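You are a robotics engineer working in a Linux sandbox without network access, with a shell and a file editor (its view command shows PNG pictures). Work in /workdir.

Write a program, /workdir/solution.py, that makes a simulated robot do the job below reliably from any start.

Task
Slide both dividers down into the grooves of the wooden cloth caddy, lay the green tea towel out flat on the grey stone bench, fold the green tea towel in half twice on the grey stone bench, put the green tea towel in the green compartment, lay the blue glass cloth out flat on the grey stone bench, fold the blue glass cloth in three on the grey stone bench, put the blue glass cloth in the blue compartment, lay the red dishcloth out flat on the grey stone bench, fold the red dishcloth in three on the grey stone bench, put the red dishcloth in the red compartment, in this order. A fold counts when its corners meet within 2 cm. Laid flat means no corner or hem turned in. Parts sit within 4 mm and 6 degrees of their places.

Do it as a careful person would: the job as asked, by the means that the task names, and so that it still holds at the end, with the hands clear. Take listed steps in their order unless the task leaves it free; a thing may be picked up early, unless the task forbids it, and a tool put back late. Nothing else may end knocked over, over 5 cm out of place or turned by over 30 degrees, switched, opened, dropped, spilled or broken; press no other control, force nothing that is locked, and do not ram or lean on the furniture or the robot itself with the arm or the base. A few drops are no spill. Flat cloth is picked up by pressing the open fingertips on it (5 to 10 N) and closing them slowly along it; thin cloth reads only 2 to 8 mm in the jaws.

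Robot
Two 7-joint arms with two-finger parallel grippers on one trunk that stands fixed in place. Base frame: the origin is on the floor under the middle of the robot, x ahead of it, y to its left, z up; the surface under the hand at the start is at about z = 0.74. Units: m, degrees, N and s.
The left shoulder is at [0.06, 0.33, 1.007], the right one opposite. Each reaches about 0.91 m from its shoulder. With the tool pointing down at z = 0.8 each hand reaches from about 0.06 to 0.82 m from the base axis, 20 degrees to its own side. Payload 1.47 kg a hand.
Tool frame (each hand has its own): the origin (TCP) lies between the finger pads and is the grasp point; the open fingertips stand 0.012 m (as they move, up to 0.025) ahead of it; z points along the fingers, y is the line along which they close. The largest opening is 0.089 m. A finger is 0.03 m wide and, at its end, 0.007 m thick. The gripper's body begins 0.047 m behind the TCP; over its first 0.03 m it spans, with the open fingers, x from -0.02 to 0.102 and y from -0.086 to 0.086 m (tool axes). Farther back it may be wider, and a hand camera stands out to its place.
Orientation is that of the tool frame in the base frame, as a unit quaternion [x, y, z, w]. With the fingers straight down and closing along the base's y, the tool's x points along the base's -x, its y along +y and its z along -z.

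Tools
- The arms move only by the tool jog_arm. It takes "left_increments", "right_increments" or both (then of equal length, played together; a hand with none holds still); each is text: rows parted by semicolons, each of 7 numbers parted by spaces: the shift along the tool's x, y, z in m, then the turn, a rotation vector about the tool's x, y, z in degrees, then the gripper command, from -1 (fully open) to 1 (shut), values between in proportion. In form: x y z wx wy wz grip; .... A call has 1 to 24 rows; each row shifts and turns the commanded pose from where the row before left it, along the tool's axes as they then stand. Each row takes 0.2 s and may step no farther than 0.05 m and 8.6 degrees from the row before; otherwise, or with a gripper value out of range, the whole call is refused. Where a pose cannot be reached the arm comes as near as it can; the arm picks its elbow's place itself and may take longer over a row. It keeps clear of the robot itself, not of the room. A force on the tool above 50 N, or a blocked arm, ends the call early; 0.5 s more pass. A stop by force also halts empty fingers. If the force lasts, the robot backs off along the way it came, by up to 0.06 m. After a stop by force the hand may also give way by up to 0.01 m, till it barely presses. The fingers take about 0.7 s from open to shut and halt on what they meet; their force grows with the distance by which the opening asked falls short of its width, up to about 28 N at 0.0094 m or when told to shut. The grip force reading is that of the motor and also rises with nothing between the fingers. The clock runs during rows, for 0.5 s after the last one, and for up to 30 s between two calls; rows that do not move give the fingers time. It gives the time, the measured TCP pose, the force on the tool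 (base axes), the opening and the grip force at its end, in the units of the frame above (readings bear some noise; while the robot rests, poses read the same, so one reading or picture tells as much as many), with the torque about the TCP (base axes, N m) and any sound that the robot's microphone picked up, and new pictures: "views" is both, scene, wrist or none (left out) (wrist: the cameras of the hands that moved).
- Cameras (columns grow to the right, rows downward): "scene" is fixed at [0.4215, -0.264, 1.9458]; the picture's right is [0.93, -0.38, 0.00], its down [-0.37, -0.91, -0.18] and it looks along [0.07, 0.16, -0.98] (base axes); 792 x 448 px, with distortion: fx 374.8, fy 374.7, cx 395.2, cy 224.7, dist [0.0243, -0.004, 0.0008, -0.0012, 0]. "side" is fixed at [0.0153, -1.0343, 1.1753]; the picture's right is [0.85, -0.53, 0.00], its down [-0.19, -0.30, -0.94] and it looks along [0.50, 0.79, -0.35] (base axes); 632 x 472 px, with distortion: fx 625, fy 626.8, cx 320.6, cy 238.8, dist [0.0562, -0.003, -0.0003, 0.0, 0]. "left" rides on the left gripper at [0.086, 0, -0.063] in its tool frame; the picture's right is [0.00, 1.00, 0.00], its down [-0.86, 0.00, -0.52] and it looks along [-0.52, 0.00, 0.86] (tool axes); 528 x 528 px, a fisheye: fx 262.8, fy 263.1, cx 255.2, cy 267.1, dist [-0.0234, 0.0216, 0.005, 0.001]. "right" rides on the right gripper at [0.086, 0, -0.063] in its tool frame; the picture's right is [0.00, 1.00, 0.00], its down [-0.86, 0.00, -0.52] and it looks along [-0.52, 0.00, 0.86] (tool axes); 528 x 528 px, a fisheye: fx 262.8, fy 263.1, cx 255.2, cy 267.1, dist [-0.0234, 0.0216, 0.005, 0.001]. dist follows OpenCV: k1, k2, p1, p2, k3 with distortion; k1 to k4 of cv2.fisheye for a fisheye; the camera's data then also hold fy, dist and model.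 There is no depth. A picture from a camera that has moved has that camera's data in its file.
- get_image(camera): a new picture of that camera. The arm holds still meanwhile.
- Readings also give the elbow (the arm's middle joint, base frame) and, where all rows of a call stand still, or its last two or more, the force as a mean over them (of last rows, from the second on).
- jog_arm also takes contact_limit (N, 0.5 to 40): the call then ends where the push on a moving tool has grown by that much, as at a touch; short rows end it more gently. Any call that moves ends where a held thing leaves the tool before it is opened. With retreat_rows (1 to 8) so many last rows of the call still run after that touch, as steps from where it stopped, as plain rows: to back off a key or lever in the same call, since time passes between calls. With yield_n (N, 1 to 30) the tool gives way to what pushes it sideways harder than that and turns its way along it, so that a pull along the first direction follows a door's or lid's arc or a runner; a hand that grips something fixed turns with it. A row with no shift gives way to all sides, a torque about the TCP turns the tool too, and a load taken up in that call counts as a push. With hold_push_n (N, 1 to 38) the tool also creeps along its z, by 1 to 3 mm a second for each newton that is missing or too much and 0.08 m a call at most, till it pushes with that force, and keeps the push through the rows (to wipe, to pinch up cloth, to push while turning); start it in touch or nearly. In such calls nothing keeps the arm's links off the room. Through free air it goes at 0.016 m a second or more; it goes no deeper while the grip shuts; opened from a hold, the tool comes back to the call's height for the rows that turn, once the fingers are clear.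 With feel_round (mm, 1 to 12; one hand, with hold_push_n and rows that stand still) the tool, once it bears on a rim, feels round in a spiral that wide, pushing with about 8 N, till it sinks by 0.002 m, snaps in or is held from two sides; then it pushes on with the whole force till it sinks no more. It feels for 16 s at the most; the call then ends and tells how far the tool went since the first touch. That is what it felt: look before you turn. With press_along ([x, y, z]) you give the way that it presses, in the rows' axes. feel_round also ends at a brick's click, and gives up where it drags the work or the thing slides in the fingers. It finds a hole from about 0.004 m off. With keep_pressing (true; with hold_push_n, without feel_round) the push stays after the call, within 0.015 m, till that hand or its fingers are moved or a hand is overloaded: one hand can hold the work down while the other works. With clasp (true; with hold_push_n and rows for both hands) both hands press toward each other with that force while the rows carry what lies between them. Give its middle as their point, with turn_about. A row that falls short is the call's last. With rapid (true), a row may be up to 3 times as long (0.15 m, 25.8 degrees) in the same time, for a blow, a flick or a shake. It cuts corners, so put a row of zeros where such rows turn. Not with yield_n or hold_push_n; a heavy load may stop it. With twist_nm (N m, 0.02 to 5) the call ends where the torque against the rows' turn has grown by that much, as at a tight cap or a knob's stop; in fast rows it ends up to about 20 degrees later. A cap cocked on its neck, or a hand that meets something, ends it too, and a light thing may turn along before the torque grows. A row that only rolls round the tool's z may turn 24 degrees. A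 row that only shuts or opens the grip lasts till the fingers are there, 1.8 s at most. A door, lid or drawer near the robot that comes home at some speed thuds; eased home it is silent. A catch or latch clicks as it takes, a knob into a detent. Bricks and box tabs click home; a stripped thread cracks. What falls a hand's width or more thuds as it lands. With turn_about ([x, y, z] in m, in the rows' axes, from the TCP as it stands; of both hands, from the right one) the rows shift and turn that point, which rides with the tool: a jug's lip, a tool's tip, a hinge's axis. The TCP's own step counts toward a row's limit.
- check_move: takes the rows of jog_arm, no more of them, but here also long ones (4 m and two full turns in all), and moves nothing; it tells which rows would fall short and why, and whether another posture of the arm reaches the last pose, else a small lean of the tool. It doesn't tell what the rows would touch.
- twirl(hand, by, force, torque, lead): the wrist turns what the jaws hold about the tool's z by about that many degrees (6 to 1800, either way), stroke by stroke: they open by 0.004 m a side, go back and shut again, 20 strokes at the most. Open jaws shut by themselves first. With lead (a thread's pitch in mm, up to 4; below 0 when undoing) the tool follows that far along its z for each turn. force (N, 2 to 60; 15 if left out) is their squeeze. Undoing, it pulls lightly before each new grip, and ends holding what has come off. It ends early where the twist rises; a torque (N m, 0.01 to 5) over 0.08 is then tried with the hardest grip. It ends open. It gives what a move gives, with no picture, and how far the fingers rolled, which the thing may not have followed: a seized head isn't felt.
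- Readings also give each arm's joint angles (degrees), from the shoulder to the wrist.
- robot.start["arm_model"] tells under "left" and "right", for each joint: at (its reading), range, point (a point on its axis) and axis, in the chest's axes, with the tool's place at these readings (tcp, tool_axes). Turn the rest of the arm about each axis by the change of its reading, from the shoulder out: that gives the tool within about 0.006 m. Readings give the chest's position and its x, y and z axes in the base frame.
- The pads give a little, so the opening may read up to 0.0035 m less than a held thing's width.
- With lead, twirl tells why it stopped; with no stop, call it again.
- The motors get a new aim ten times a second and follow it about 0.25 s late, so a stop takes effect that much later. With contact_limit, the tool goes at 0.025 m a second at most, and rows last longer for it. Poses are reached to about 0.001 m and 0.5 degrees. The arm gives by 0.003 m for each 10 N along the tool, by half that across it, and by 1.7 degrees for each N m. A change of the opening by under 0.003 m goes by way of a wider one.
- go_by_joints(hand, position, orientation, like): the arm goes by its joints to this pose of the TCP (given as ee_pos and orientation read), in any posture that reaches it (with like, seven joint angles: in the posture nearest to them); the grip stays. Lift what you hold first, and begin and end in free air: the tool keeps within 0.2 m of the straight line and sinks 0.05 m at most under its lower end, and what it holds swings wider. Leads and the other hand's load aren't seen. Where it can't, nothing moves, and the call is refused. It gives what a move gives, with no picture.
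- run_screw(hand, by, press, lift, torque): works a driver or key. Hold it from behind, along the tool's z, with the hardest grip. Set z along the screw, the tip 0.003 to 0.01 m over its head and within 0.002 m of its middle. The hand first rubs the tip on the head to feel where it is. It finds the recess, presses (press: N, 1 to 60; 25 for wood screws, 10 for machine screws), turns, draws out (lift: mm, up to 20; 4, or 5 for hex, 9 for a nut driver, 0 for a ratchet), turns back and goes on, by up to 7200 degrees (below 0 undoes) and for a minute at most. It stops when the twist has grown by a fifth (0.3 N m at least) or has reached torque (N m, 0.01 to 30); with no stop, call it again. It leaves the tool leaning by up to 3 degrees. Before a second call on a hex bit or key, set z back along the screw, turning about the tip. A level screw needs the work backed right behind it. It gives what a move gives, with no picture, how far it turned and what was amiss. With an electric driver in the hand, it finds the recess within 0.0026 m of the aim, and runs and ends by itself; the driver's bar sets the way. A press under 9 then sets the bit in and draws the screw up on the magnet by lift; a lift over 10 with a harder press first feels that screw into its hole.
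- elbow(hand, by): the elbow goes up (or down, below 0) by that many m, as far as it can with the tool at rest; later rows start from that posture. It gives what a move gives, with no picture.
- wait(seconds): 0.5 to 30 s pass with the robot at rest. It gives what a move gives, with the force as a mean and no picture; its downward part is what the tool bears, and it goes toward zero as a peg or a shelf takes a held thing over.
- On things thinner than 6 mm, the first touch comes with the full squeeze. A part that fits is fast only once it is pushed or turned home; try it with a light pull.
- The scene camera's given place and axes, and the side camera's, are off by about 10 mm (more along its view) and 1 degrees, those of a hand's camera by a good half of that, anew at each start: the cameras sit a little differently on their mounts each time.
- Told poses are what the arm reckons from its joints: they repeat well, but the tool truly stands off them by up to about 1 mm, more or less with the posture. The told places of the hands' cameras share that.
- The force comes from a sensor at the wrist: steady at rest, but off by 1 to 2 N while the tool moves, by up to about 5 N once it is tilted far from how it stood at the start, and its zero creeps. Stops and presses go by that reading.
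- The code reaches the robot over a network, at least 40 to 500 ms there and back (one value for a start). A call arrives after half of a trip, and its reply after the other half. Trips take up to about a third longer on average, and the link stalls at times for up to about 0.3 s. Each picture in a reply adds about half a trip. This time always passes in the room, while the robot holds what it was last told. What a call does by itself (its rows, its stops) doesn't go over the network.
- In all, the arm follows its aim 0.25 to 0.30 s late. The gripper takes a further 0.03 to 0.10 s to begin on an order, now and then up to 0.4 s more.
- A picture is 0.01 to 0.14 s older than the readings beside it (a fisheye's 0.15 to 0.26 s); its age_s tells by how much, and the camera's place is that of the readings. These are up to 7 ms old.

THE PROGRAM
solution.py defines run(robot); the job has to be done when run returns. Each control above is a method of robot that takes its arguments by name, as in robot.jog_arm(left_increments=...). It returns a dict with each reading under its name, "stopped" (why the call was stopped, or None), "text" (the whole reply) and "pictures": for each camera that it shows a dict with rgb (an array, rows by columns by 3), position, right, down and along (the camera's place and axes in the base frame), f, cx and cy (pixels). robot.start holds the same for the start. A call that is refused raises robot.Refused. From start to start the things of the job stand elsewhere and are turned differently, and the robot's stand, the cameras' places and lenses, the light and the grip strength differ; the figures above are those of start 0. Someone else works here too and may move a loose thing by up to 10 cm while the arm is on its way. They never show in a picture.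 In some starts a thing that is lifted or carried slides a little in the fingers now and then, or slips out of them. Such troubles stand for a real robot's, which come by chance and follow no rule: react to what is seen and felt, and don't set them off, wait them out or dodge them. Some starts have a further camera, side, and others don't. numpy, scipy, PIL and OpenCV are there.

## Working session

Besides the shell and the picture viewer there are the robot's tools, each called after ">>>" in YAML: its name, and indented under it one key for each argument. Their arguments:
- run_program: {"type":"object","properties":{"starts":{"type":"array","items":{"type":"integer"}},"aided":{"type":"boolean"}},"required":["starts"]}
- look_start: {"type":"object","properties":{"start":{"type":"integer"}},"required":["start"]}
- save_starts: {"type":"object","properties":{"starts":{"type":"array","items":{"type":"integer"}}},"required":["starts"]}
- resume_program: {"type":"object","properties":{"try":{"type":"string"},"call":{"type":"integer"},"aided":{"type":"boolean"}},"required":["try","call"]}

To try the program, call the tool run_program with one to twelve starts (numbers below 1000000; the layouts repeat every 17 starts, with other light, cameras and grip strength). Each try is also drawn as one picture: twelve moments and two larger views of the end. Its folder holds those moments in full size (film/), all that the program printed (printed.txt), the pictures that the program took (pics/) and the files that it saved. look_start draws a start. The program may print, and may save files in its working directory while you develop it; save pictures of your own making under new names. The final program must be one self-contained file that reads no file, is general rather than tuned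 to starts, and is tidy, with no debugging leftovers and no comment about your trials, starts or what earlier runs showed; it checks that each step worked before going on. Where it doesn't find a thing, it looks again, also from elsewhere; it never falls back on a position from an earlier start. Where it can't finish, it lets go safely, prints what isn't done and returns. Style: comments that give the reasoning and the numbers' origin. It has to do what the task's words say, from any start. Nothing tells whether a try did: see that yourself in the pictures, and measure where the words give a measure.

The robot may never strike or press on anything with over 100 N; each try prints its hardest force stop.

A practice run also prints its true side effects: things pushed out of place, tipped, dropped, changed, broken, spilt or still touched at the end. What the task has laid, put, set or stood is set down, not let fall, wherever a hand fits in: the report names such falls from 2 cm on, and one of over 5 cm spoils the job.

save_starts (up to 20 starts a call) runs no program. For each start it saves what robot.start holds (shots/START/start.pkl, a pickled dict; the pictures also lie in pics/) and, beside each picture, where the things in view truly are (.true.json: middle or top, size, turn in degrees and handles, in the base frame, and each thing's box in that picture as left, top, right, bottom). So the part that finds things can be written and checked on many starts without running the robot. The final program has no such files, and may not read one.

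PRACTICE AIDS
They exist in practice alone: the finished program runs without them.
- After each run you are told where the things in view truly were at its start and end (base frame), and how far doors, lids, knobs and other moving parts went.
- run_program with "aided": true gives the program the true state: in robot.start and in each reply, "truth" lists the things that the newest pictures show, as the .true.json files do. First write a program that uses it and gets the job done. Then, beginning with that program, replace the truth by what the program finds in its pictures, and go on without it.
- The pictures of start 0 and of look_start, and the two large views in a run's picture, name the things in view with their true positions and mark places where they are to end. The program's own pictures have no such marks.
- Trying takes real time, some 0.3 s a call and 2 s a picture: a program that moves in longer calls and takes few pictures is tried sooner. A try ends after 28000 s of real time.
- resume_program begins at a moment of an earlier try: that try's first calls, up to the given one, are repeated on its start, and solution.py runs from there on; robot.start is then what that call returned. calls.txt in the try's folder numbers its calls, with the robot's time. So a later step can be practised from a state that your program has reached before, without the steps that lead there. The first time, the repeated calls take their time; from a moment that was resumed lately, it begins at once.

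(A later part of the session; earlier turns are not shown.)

```bash
cd /workdir/dev; ls; wc -l src/*.py; cat lay.py; ls /workdir/runs | tail -12
```

```text
base0.py
build.py
devlog.py
e1.py
e2.py
e3.py
e4.py
e5.py
fake.py
kin0.py
lay.py
lg.py
lib.py
mont.py
src
t.py
tools.py
  290 src/a_motion.py
   90 src/b_vision.py
  226 src/c_caddy.py
   69 src/d_outline.py
  106 src/e_work.py
  118 src/f_dividers.py
  111 src/g_hands.py
   80 src/h_cloth.py
 1090 total
LAY= [[0.4875, 0.2454, 1.002], [0.4355, 0.1565, 1.0565], [0.4446, 0.1281, 0.9905], [0.4299, 0.1716, 1.0216], [0.3526, 0.1701, 1.0941], [0.4209, 0.1929, 1.0321], [0.3821, 0.0858, 1.0857], [0.4482, 0.1155, 1.0063], [0.4405, 0.1422, 0.9851], [0.4639, 0.1732, 1.0522], [0.515, 0.1958, 0.9868], [0.4367, 0.1529, 1.0089], [0.3705, 0.1268, 1.0873], [0.4312, 0.251, 1.0277], [0.4853, 0.198, 0.9934], [0.449, 0.1102, 1.037], [0.4299, 0.1714, 1.0697]]
def layout(st): return int(np.argmin(np.linalg.norm(np.array(LAY)-st['left_ee_pos'],axis=1)))
008_start21
008_start22
008_start24
009_start34
009_start35
009_start36
009_start37
009_start38
009_start39
009_start40
009_start41
009_start42
```

```bash
cd /workdir/dev; cat src/a_motion.py
```

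```text
import time

import cv2
import numpy as np
from scipy import ndimage
from scipy.optimize import least_squares
from scipy.spatial.transform import Rotation

HANDS = ("left", "right")
OTHER = {"left": "right", "right": "left"}
SIDE = {"left": 1.0, "right": -1.0}
FULL_GAP = 0.089
UPPER_ARM, FOREARM = 0.298, 0.351
BENCH_Z = 0.74
UP = np.array([0.0, 0.0, 1.0])


class Trouble(Exception):
    """A step went wrong in a way that calls for a new look and a new attempt."""


class NoRoom(Trouble):
    """A move was not begun, because an arm would have hit something."""


# ---------------------------------------------------------------- geometry

def norm(v):
    return float(np.linalg.norm(v))


def unit(v):
    return np.asarray(v, float) / max(norm(v), 1e-9)


def heading(deg):
    return np.array([np.cos(np.radians(deg)), np.sin(np.radians(deg))])


def bearing(v):
    return float(np.degrees(np.arctan2(v[1], v[0])))


def across(v):
    return np.array([-v[1], v[0]])


def wrap(deg, period=360.0):
    return (deg + period / 2) % period - period / 2


def at(xy, z):
    """Plan positions (one or many) lifted to the height z."""
    xy = np.asarray(xy, float)[..., :2]
    return np.concatenate([xy, np.broadcast_to(z, xy.shape[:-1])[..., None]], axis=-1)


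def turned(rotvec_deg):
    return cv2.Rodrigues(np.radians(np.asarray(rotvec_deg, float)))[0]


def tool_axes(yaw, lean=(0.0, 0.0)):
    """Fingers down, turned by yaw, then swung |lean| degrees toward the plan direction lean.

    The camera then looks toward heading(yaw) and the jaws close across that direction.
    """
    return turned([lean[1], -lean[0], 0]) @ turned([0, 0, yaw]) @ np.diag([-1.0, 1.0, -1.0])


def tip_length(gap):
    """Fingertips ahead of the TCP: an arc from 25 mm (shut) to 12 mm (open), per the data sheet."""
    return 0.025 - 0.013 * (gap / FULL_GAP) ** 2.6


class Pose:
    """Where a hand is or shall go. yaw is not wrapped, so that it also tells the way round."""

    def __init__(self, p, yaw, lean=(0.0, 0.0), gap=0.0):
        self.p, self.yaw = np.array(p, float), float(yaw)
        self.lean, self.gap = np.array(lean, float), float(gap)

    def but(self, **changes):
        return Pose(**{**vars(self), **changes})

    def shifted(self, by):
        return self.but(p=self.p + by)

    def toward(self, goal, part):
        return Pose(**{k: v + (vars(goal)[k] - v) * part for k, v in vars(self).items()})

    @property
    def axes(self):
        return tool_axes(self.yaw, self.lean)

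    @property
    def tip(self):
        return self.p + self.axes[:, 2] * tip_length(self.gap)


def tip_pose(tip, yaw, lean=(0.0, 0.0), gap=0.0):
    """The pose that brings the point between the fingertips to tip."""
    return Pose(np.asarray(tip) - tool_axes(yaw, lean)[:, 2] * tip_length(gap), yaw, lean, gap)


# ---------------------------------------------------------------- arms

class Arms:
    """Turns poses in the base frame into rows of jog_arm, and keeps the newest readings."""

    def __init__(self, robot):
        self.robot, self.read = robot, robot.start
        chest = np.array(self.read["chest position"])
        model = robot.start["arm_model"]
        self.shoulder = {h: chest + model[h]["point"][0] for h in HANDS}
        # The arms are mirror images: their first and last joints count in opposite senses.
        self.sense = {h: model[h]["axis"][0][2] for h in HANDS}
        self.asked_gap = {h: FULL_GAP for h in HANDS}

    def gap(self, hand):
        return self.read[hand + "_finger_gap"]

    def force(self, hand):
        return np.array(self.read[hand + "_contact_force"])

    def axes(self, hand):
        return Rotation.from_quat(self.read[hand + "_orientation"]).as_matrix()

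    def pose(self, hand):
        p, axes = np.array(self.read[hand + "_ee_pos"]), self.axes(hand)
        lean = unit(axes[:2, 2]) * np.degrees(np.arctan2(norm(axes[:2, 2]), -axes[2, 2]))
        yaw = bearing(-(turned([lean[1], -lean[0], 0]).T @ axes)[:, 0])
        by_wrist = self.middle_yaw(hand, p) - self.sense[hand] * self.read[hand + "_joint angles"][6]
        return Pose(p, by_wrist + wrap(yaw - by_wrist), lean, self.asked_gap[hand])

    def middle_yaw(self, hand, p):
        """The yaw at which the last joint stands mid-range; it turns 175 degrees either way."""
        return bearing(np.asarray(p)[:2] - self.shoulder[hand][:2]) + 180

    def yaws(self, hand, p, yaw, period=180.0, slack=25.0):
        """All yaws equal to this one, up to period, that leave the last joint some slack."""
        middle = self.middle_yaw(hand, p)
        options = middle + wrap(yaw - middle, period) + period * np.arange(-2, 3)
        return [float(y) for y in options if abs(y - middle) <= 175 - slack]

    def wrist(self, hand, pose):
        """By arm_model it lies 0.247 m behind the TCP and 0.076 m off the tool's axis, on the near side."""
        along = pose.axes[:, 2]
        behind = pose.p - 0.247 * along
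        radial = unit(behind[:2] - self.shoulder[hand][:2])
        return behind - 0.076 * unit(np.cross(along, [-radial[1], radial[0], 0]))

    def stretch(self, hand, pose):
        """Distance from shoulder to wrist: 0.644 m when the arm is straight."""
        return norm(self.wrist(hand, pose) - self.shoulder[hand])

    def body(self, hand, pose):
        """Centres and radii of spheres that cover the hand and, with the elbow upright, the forearm."""
        finger, link = pose.gap / 2 + 0.005, 0.03 + 0.4 * pose.gap
        parts = np.array([[0, finger, 0, 0.017], [0, -finger, 0, 0.017], [0, link, -0.05, 0.022],
                          [0, -link, -0.05, 0.022], [0.086, 0, -0.066, 0.024], [-0.045, 0, -0.07, 0.022],
                          [0, 0.02, -0.1, 0.043], [0, -0.02, -0.1, 0.043], [0, 0, -0.16, 0.05], [0, 0, -0.235, 0.058]])
        wrist = self.wrist(hand, pose)
        out = wrist - self.shoulder[hand]
        part = (UPPER_ARM ** 2 - FOREARM ** 2 + out @ out) / (2 * out @ out)
        rise = np.sqrt(max(UPPER_ARM ** 2 - part ** 2 * out @ out, 0))
        elbow = self.shoulder[hand] + part * out + rise * unit(UP - out * out[2] / (out @ out))
        return (np.vstack([pose.p + parts[:, :3] @ pose.axes.T, np.linspace(wrist, elbow, 5)]),
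                np.r_[parts[:, 3], np.linspace(0.06, 0.08, 5)])

    def margins(self, poses):
        """The distances that the arms keep from each other and from the room, with these poses."""
        bodies = {h: self.body(h, poses.get(h) or self.pose(h)) for h in HANDS}
        (left, left_radii), (right, right_radii) = bodies.values()
        apart = np.linalg.norm(left[:, None] - right, axis=-1) - left_radii[:, None] - right_radii
        # The fingers, first in a body, are there to touch things.
        return np.concatenate([apart.min(axis=0)] + [self.room_around(bodies[h][0][2:]) - bodies[h][1][2:] for h in poses])

    def clearance(self, poses):
        return float(self.margins(poses).min())

    def room_around(self, points):
        """How far each point is from what stands in the room."""
        raise NotImplementedError

    def check_way(self, track):
        """The robot's own guard knows neither the room nor the cameras on the hands."""
        least = min(0.0, self.clearance(track[0]) - 0.003)
        if any(self.clearance(poses) < least for poses in track[1:]):
            DEV.log("NO ROOM", np.argmin([self.clearance(p) for p in track]), len(track), round(min(self.clearance(p) for p in track), 3), {h[0]: (p.p, round(p.yaw), p.lean.round()) for h, p in track[-1].items()})  #DEV
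            raise NoRoom("there is no room for that move")

    def reaches(self, hand, pose):
        return 0.16 < self.stretch(hand, pose) < 0.632

    def within_reach(self, hand, pose):
        """The pose, leaning outward about the fingertips no more than the arm needs."""
        outward = heading(self.middle_yaw(hand, pose.p) - 180)
        for degrees in range(0, 56, 2):
            option = tip_pose(pose.tip, pose.yaw, pose.lean + outward * degrees, pose.gap)
            if self.stretch(hand, option) < 0.625:
                break
        return option

    def play(self, rows, **options):
        """rows: for each hand a list of (shift, turn, opening) in tool axes."""
        text = {h + "_increments": "; ".join(
            " ".join(f"{v:.5f}" for v in (*shift, *turn, np.clip(1 - 2 * gap / FULL_GAP, -1, 1)))
            for shift, turn, gap in rows[h]) for h in rows}
        self.read = self.robot.jog_arm(**text, **options)
        for hand in rows:
            self.asked_gap[hand] = rows[hand][-1][2]
        return self.read["stopped"]

    def track(self, waypoints, speed):
        """Poses row by row, on straight lines from where the hands are through waypoints ({hand: Pose})."""
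        hands = [h for h in HANDS if any(h in w for w in waypoints)]
        track = [{h: self.pose(h) for h in hands}]
        for waypoint in waypoints:
            start = track[-1]
            goal = {**start, **waypoint}
            # A row lasts 0.2 s and may hold 0.05 m and 8.6 degrees.
            count = max(max(norm(goal[h].p - start[h].p) / (0.2 * speed),
                            norm([goal[h].yaw - start[h].yaw, *(goal[h].lean - start[h].lean)]) / 8.0)
                        for h in hands)
            count = max(1, int(np.ceil(count)))
            track += [{h: start[h].toward(goal[h], (i + 1) / count) for h in hands} for i in range(count)]
        return track

    def eased(self, track):
        """The track with the same fingertips, but the wrists swung as far as reach and room demand."""
        def posed(change):
            return {h: tip_pose(p.tip, p.yaw + c[0], p.lean + c[1:], p.gap)
                    for (h, p), c in zip(wanted.items(), change.reshape(-1, 3))}

        def faults(change):
            poses = posed(change)
            limits = [(self.stretch(h, p) - 0.618, 0.2 - self.stretch(h, p),
                       (abs(p.yaw - self.middle_yaw(h, p.p)) - 158) / 1000) for h, p in poses.items()]
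            excess = np.maximum(np.r_[np.ravel(limits), 0.012 - self.margins(poses)], 0)
            return np.r_[excess / 0.003, change / 30, (change - before) / 40]

        out, before = track[:1], np.zeros(3 * len(track[0]))
        for wanted in track[1:]:
            if norm(faults(before)) > 0.01:
                before = least_squares(faults, before, method="lm", ftol=1e-3, max_nfev=60).x
            out.append(posed(before))
        return out

    def carry(self, *waypoints, speed=0.24, **options):
        """Like move, where only the fingertips' way matters."""
        return self.move(*self.eased(self.track(waypoints, 0.9 * speed))[1:], speed=speed, **options)

    def move(self, *waypoints, speed=0.24, **options):
        """Go through waypoints in straight lines. Tells whether a touch ended it."""
        track = self.track(waypoints, speed)
        hands = list(track[0])
        self.check_way(track)
        for first in range(0, len(track) - 1, 24):
            part = track[first:first + 25]
            rows = {h: [(a[h].axes.T @ (b[h].p - a[h].p),
                         Rotation.from_matrix(a[h].axes.T @ b[h].axes).as_rotvec(degrees=True), b[h].gap)
                        for a, b in zip(part, part[1:])] for h in hands}
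            stopped = self.play(rows, **options)
            if stopped and "contact_limit" in options:
                return True
            if stopped:
                raise Trouble(stopped)
        return False

    def go(self, hand, *poses, **options):
        return self.move(*({hand: pose} for pose in poses), **options)

    def set_gap(self, gaps):
        self.play({h: [(np.zeros(3), np.zeros(3), gap)] for h, gap in gaps.items()})

    def swing(self, hand, pose):
        """Go there through free air and arrive with the elbow upright, where it clears the walls.
        Straight moves let the elbow wander, so every cycle of work holds one of these."""
        self.check_way([{hand: self.pose(hand).toward(pose, part)} for part in np.linspace(0, 1, 10)])
        middle, sense = self.middle_yaw(hand, pose.p), self.sense[hand]
        upright = [sense * (middle - 180), 10.0, 0.0, 100.0, 0.0, 80.0, sense * (middle - pose.yaw)]
        try:
            self.read = self.robot.go_by_joints(hand=hand, position=pose.p.tolist(), like=upright,
                                                orientation=Rotation.from_matrix(pose.axes).as_quat().tolist())
        except self.robot.Refused as e:  #DEV
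            DEV.log("SWING REFUSED", e); self.go(hand, pose.but(gap=self.asked_gap[hand]))  #DEV
        except self.robot.Refused:
            self.go(hand, pose.but(gap=self.asked_gap[hand]))
        if self.read["stopped"]:
            raise Trouble(self.read["stopped"])
```

```bash
cd /workdir/dev; cat src/b_vision.py src/d_outline.py src/e_work.py
```

```text
# ---------------------------------------------------------------- pictures

class View:
    """A picture with its camera. mount (shift in m, turn in degrees, in the camera's own axes)
    corrects the told place of the camera."""

    def __init__(self, picture, mount=np.zeros(6)):
        self.picture, self.rgb = picture, picture["rgb"]
        told = np.array([picture[k] for k in ("right", "down", "along")], float).T
        told = Rotation.from_matrix(told).as_matrix()
        self.position = np.asarray(picture["position"], float) + told @ mount[:3]
        self.axes = told @ turned(mount[3:])
        self.fisheye = picture.get("model") == "fisheye"

    def pixels(self, points):
        """Columns and rows of points in the base frame; far off the picture for what is not in view."""
        pic = self.picture
        q = (np.asarray(points, float) - self.position) @ self.axes
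        k = np.r_[pic.get("dist", []), np.zeros(5)]
        off_axis = np.hypot(q[..., 0], q[..., 1]) + 1e-12
        angle = np.arctan2(off_axis, q[..., 2])
        if self.fisheye:
            a2 = angle ** 2
            scale = angle * (1 + a2 * (k[0] + a2 * (k[1] + a2 * (k[2] + a2 * k[3])))) / off_axis
            x, y = q[..., 0] * scale, q[..., 1] * scale
        else:
            depth = np.maximum(q[..., 2], 1e-3)
            u, v = q[..., 0] / depth, q[..., 1] / depth
            r2 = u * u + v * v
            scale = 1 + r2 * (k[0] + r2 * (k[1] + r2 * k[4]))
            x = u * scale + 2 * k[2] * u * v + k[3] * (r2 + 2 * u * u)
            y = v * scale + 2 * k[3] * u * v + k[2] * (r2 + 2 * v * v)
        out = np.stack([pic["f"] * x + pic["cx"], pic.get("fy", pic["f"]) * y + pic["cy"]], axis=-1)
        out[angle > 1.05] = -1000  # the fisheye's picture circle ends about 61 degrees off its axis
        return out

    def sample(self, points, layer=None):
        """The picture (or a layer of its size) at a two-dimensional array of points."""
        layer = self.rgb if layer is None else layer
        return cv2.remap(layer.astype(np.float32), self.pixels(points).astype(np.float32), None, cv2.INTER_LINEAR)

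    def sees(self, points):
        """Which points are in the picture and, for a hand's camera, above the fingers in it."""
        px = self.pixels(points)
        rows, columns = self.rgb.shape[:2]
        last_row = self.picture["cy"] + 0.10 * self.picture["f"] if self.fisheye else rows - 2
        return (px[..., 0] > 1) & (px[..., 0] < columns - 2) & (px[..., 1] > 1) & (px[..., 1] < last_row)


class Grid:
    """A patch of a level plane, for seeing pictures from straight above. Rows go along x."""

    def __init__(self, low, high, z, cell):
        self.low, self.cell = np.array(low, float), cell
        x, y = (np.arange(low[i], high[i], cell) for i in (0, 1))
        self.xy = np.stack(np.meshgrid(x, y, indexing="ij"), axis=-1)
        self.points = at(self.xy, z)

    def value(self, layer, xy):
        index = (np.asarray(xy) - self.low) / self.cell
        flat = index.reshape(-1, 2).T
        return ndimage.map_coordinates(layer.astype(np.float32), flat, order=1).reshape(index.shape[:-1])

    def disc(self, radius):
        size = 2 * int(round(radius / self.cell)) + 1
        return cv2.getStructuringElement(cv2.MORPH_ELLIPSE, (size, size))


def balanced(picture):
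    """The picture with its colour cast and exposure taken out: the stone becomes a grey of 120."""
    view = View(picture)
    grid = Grid((0.34, -0.95), (0.78, 0.48), BENCH_Z, 0.008)
    distance = np.linalg.norm(grid.points - view.position, axis=-1)
    rgb = view.sample(grid.points)[view.sees(grid.points) & (distance < 2.5 * (view.position[2] - BENCH_Z))]
    pale = rgb[(rgb.min(axis=1) > 0.72 * rgb.max(axis=1)) & (rgb.min(axis=1) > 25)]
    if len(pale) < 30:
        return picture
    return {**picture, "rgb": (picture["rgb"] * (120 / np.median(pale, axis=0))).astype(np.float32)}


def tint(rgb, colour):
    """How strongly a pixel shows the colour, whatever the brightness: about 0 for stone, walls and
    white, 0.3 to 0.6 for the dyed cloths and the caddy's floors."""
    r, g, b = np.moveaxis(np.asarray(rgb, np.float32), -1, 0)
    if colour == "green":
        return (g - np.maximum(r, b)) / (g + 8)
    if colour == "blue":
        return (b - np.maximum(r, g)) / (b + 8)
    # Wood is reddish too, but its green stands well above its blue.
    return (r - g - 1.5 * np.abs(g - b)) / (r + 8)
# ---------------------------------------------------------------- seeing cloth

CLOTH_SIZE = {"green": (0.39, 0.26), "blue": (0.245, 0.216), "red": (0.245, 0.216)}


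class Tip:
    """A convex corner of a silhouette. outward is the bearing of its bisector, out of the cloth."""

    def __init__(self, xy, outward, angle, index=0):
        self.xy, self.outward, self.angle, self.index = np.array(xy, float), outward, angle, index
        self.trust = 0.0


class Outline:
    """A cloth's silhouette on the bench."""

    def __init__(self, view, colour, rough, shown):
        self.view, self.colour = view, colour
        self.grid = grid = Grid(rough.min(axis=0) - 0.03, rough.max(axis=0) + 0.03, BENCH_Z + 0.003, 0.001)
        self.rgb = view.sample(grid.points)
        self.dye = tint(cv2.GaussianBlur(self.rgb, (0, 0), 1.0), colour) * shown(grid)
        dyed = (self.dye > 0.4 * np.median(self.dye[self.dye > 0.14])).astype(np.uint8)
        # Closing bridges the white lines of the pattern.
        closed = cv2.morphologyEx(cv2.morphologyEx(dyed, cv2.MORPH_OPEN, np.ones((2, 2))), cv2.MORPH_CLOSE, grid.disc(0.009))
        border = max(cv2.findContours(closed, cv2.RETR_EXTERNAL, cv2.CHAIN_APPROX_NONE)[0], key=cv2.contourArea)
        self.mask = cv2.drawContours(np.zeros_like(closed), [border], 0, 1, -1)
        self.area = float(self.mask.sum()) * grid.cell ** 2
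        self.centre = grid.xy[self.mask > 0].mean(axis=0)
        rim = ndimage.gaussian_filter1d(grid.low + border[:, 0, ::-1] * grid.cell, 1.5, axis=0, mode="wrap")
        if cv2.contourArea(rim.astype(np.float32), oriented=True) < 0:
            rim = rim[::-1]
        way = np.r_[0, np.cumsum(np.linalg.norm(np.diff(rim, axis=0), axis=1))]
        self.rim = np.column_stack([np.interp(np.arange(0, way[-1], 0.001), way, c) for c in rim.T])  # anticlockwise, 1 mm apart
        self.tips = self.find_tips()

    def find_tips(self):
        rim = self.rim
        before, after = rim - np.roll(rim, 20, axis=0), np.roll(rim, -20, axis=0) - rim
        bend = np.degrees(np.arctan2(before[:, 0] * after[:, 1] - before[:, 1] * after[:, 0], (before * after).sum(axis=1)))
        tips = []
        for i in np.flatnonzero((bend == ndimage.maximum_filter1d(bend, 31, mode="wrap")) & (bend > 35)):
            lines = []
            for sign in (-1, 1):
                points = rim[(i + sign * np.arange(4, 28)) % len(rim)]
                direction = np.linalg.svd(points - points.mean(axis=0))[2][0]
                lines.append((points.mean(axis=0), direction * np.sign(direction @ (points[-1] - points[0]))))
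            (p, a), (q, b) = lines
            apex = p + a * np.linalg.lstsq(np.column_stack([a, -b]), q - p, rcond=None)[0][0]
            if norm(apex - rim[i]) > 0.008:
                apex = rim[i]
            tips.append(Tip(apex, bearing(-a - b), np.degrees(np.arccos(np.clip(a @ b, -1, 1))), i))
        return tips


def find_cloth(view, colour, work):
    """The outline of a cloth on the bench, or None where too little of it shows."""
    def shown(grid):
        beside_caddy = (np.abs(work.caddy.to_own(grid.xy)) > CADDY_HALF).any(axis=-1)
        if work.tray:
            beside_caddy &= (np.abs(work.tray.to_own(grid.xy)) > TRAY_HALF + 0.015).any(axis=-1)
        return view.sees(grid.points) & beside_caddy & (grid.xy[..., 0] > work.front)

    grid = Grid((work.front, -1.25), (work.back + 0.03, work.left_wall + 0.03), BENCH_Z, 0.004)
    dyed = ((tint(view.sample(grid.points), colour) > 0.16) & shown(grid)).astype(np.uint8)
    blobs = cv2.morphologyEx(cv2.morphologyEx(dyed, cv2.MORPH_OPEN, np.ones((2, 2))), cv2.MORPH_CLOSE, grid.disc(0.016))
    count, labels, stats, _ = cv2.connectedComponentsWithStats(blobs)
    if count < 2 or stats[1:, cv2.CC_STAT_AREA].max() * grid.cell ** 2 < 0.003:
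        return None
    return Outline(view, colour, grid.xy[labels == 1 + stats[1:, cv2.CC_STAT_AREA].argmax()], shown)
# ---------------------------------------------------------------- the workplace

class Workplace(Arms):
    """The arms together with what is known of the room: bench, walls, caddy and camera mounts."""

    def __init__(self, robot):
        super().__init__(robot)
        self.mount = {camera: np.zeros(6) for camera in (*HANDS, "scene")}
        self.caddy = self.tray = None
        self.front, self.back, self.left_wall = -np.inf, np.inf, np.inf
        self.seated = []  # the grooves that hold a divider

    def room_around(self, points):
        room = np.min([self.back - points[:, 0], self.left_wall - points[:, 1], points[:, 2] - BENCH_Z], axis=0)
        return np.minimum(room, self.from_caddy(points)) if self.caddy else room

    def from_caddy(self, points):
        beyond = np.column_stack([np.abs(self.caddy.to_own(points)) - CADDY_HALF, points[:, 2] - CADDY_RIM])
        return np.linalg.norm(np.maximum(beyond, 0), axis=1)

    def picture(self, camera):
        # A fisheye's picture is up to 0.26 s older than its told place, so the hand rests that long.
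        time.sleep(0.25)
        return balanced(self.robot.get_image(camera=camera)["pictures"][camera])

    def look(self, camera):
        return View(self.picture(camera), self.mount[camera])

    def viewpoint(self, hand, xy, height, yaw):
        """A pose that shows xy on the bench in the middle of the picture's free part. That lies about
        8 degrees ahead of the plumb line of the camera, which sits 0.086 m behind the fingers."""
        ahead = 0.086 - 0.14 * (height + 0.063)
        return self.within_reach(hand, Pose(at(xy + ahead * heading(yaw), BENCH_Z + height), yaw, gap=FULL_GAP))

    def rest(self, hand):
        """Out of the other hand's way, with the camera turned outward."""
        return Pose([0.40, 0.30 * SIDE[hand], 1.05], 180 + 80 * SIDE[hand], gap=self.asked_gap[hand])

    def rise(self, hand, z):
        pose = self.pose(hand)
        if pose.p[2] < z - 0.01:
            self.go(hand, self.within_reach(hand, pose.but(p=at(pose.p, z))))

    def survey(self):
        """Find the caddy, and use it as a target to measure how both hand cameras really sit."""
        self.swing("right", self.rest("right"))
        bench_pictures = []
        for pose in (Pose([0.52, 0.2, 1.06], 90), Pose([0.5, 0.34, 1.06], 90, lean=(0, 20))):
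            self.swing("left", pose)
            bench_pictures.append(self.picture("left"))
        for _ in range(4):
            if self.calibrate_right():
                break
        else:
            raise Trouble("the caddy was not found")
        for _ in range(3):
            if self.calibrate_left():
                break
        self.front, self.back, self.left_wall = bench_limits(*(View(p, self.mount["left"]) for p in bench_pictures))
        DEV.log("bench", self.front, self.back, self.left_wall)  #DEV

    def calibrate_right(self):
        self.swing("right", self.rest("right"))
        caddy = spot_caddy(self.look("right")) or spot_caddy(self.look("scene"))
        if caddy is None:
            return False
        # Turning the hand tells the camera's offset from the caddy's place, and shifting it tells
        # the camera's turn from the caddy's.
        pictures = []
        for turn, offset, height in ((-90, (0.05, 0.07), 0.27), (0, (-0.10, 0.0), 0.2), (90, (0.03, -0.08), 0.15)):
            target = caddy.centre + offset
            self.swing("right", self.viewpoint("right", target, height, self.middle_yaw("right", target) + turn))
            pictures.append(self.picture("right"))
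        spotted = [spot_caddy(View(p), caddy) for p in pictures]
        if any(s is None or s.apart(spotted[0]) > 0.035 for s in spotted):
            return False
        fit = fit_caddy(pictures, spotted[1], np.zeros(6), ("caddy", "mount"))
        if fit:
            self.caddy, self.mount["right"] = fit
        return bool(fit)

    def calibrate_left(self):
        self.swing("right", self.viewpoint("right", self.caddy.centre * [0.85, 1] - [0, 0.17], 0.25, 100))
        pictures = []
        for yaw, offset, height in ((265, (-0.04, 0.16), 0.27), (180, (-0.08, 0.15), 0.2)):
            self.swing("left", self.viewpoint("left", self.caddy.centre + offset, height, yaw))
            pictures.append(self.picture("left"))
        self.swing("left", self.rest("left"))
        self.go("right", self.viewpoint("right", self.caddy.centre, 0.25, 100))
        before = self.caddy
        if not self.see_caddy(self.picture("right")) or self.caddy.apart(before) > 0.003:
            return False
        fit = fit_caddy(pictures, self.caddy, np.zeros(6), ("mount",))
        if fit:
            self.mount["left"] = fit[1]
        return bool(fit)

    def see_caddy(self, picture):
        """Check the caddy's place in a picture of the right hand, and follow it if it was moved."""
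        rough = spot_caddy(View(picture, self.mount["right"]), self.caddy)
        fit = rough and fit_caddy([picture], rough, self.mount["right"], ("caddy",), walls=self.seated)
        if fit:
            self.caddy = fit[0]
        elif rough and rough.apart(self.caddy) > 0.012:
            self.caddy = rough
        return bool(fit)
```

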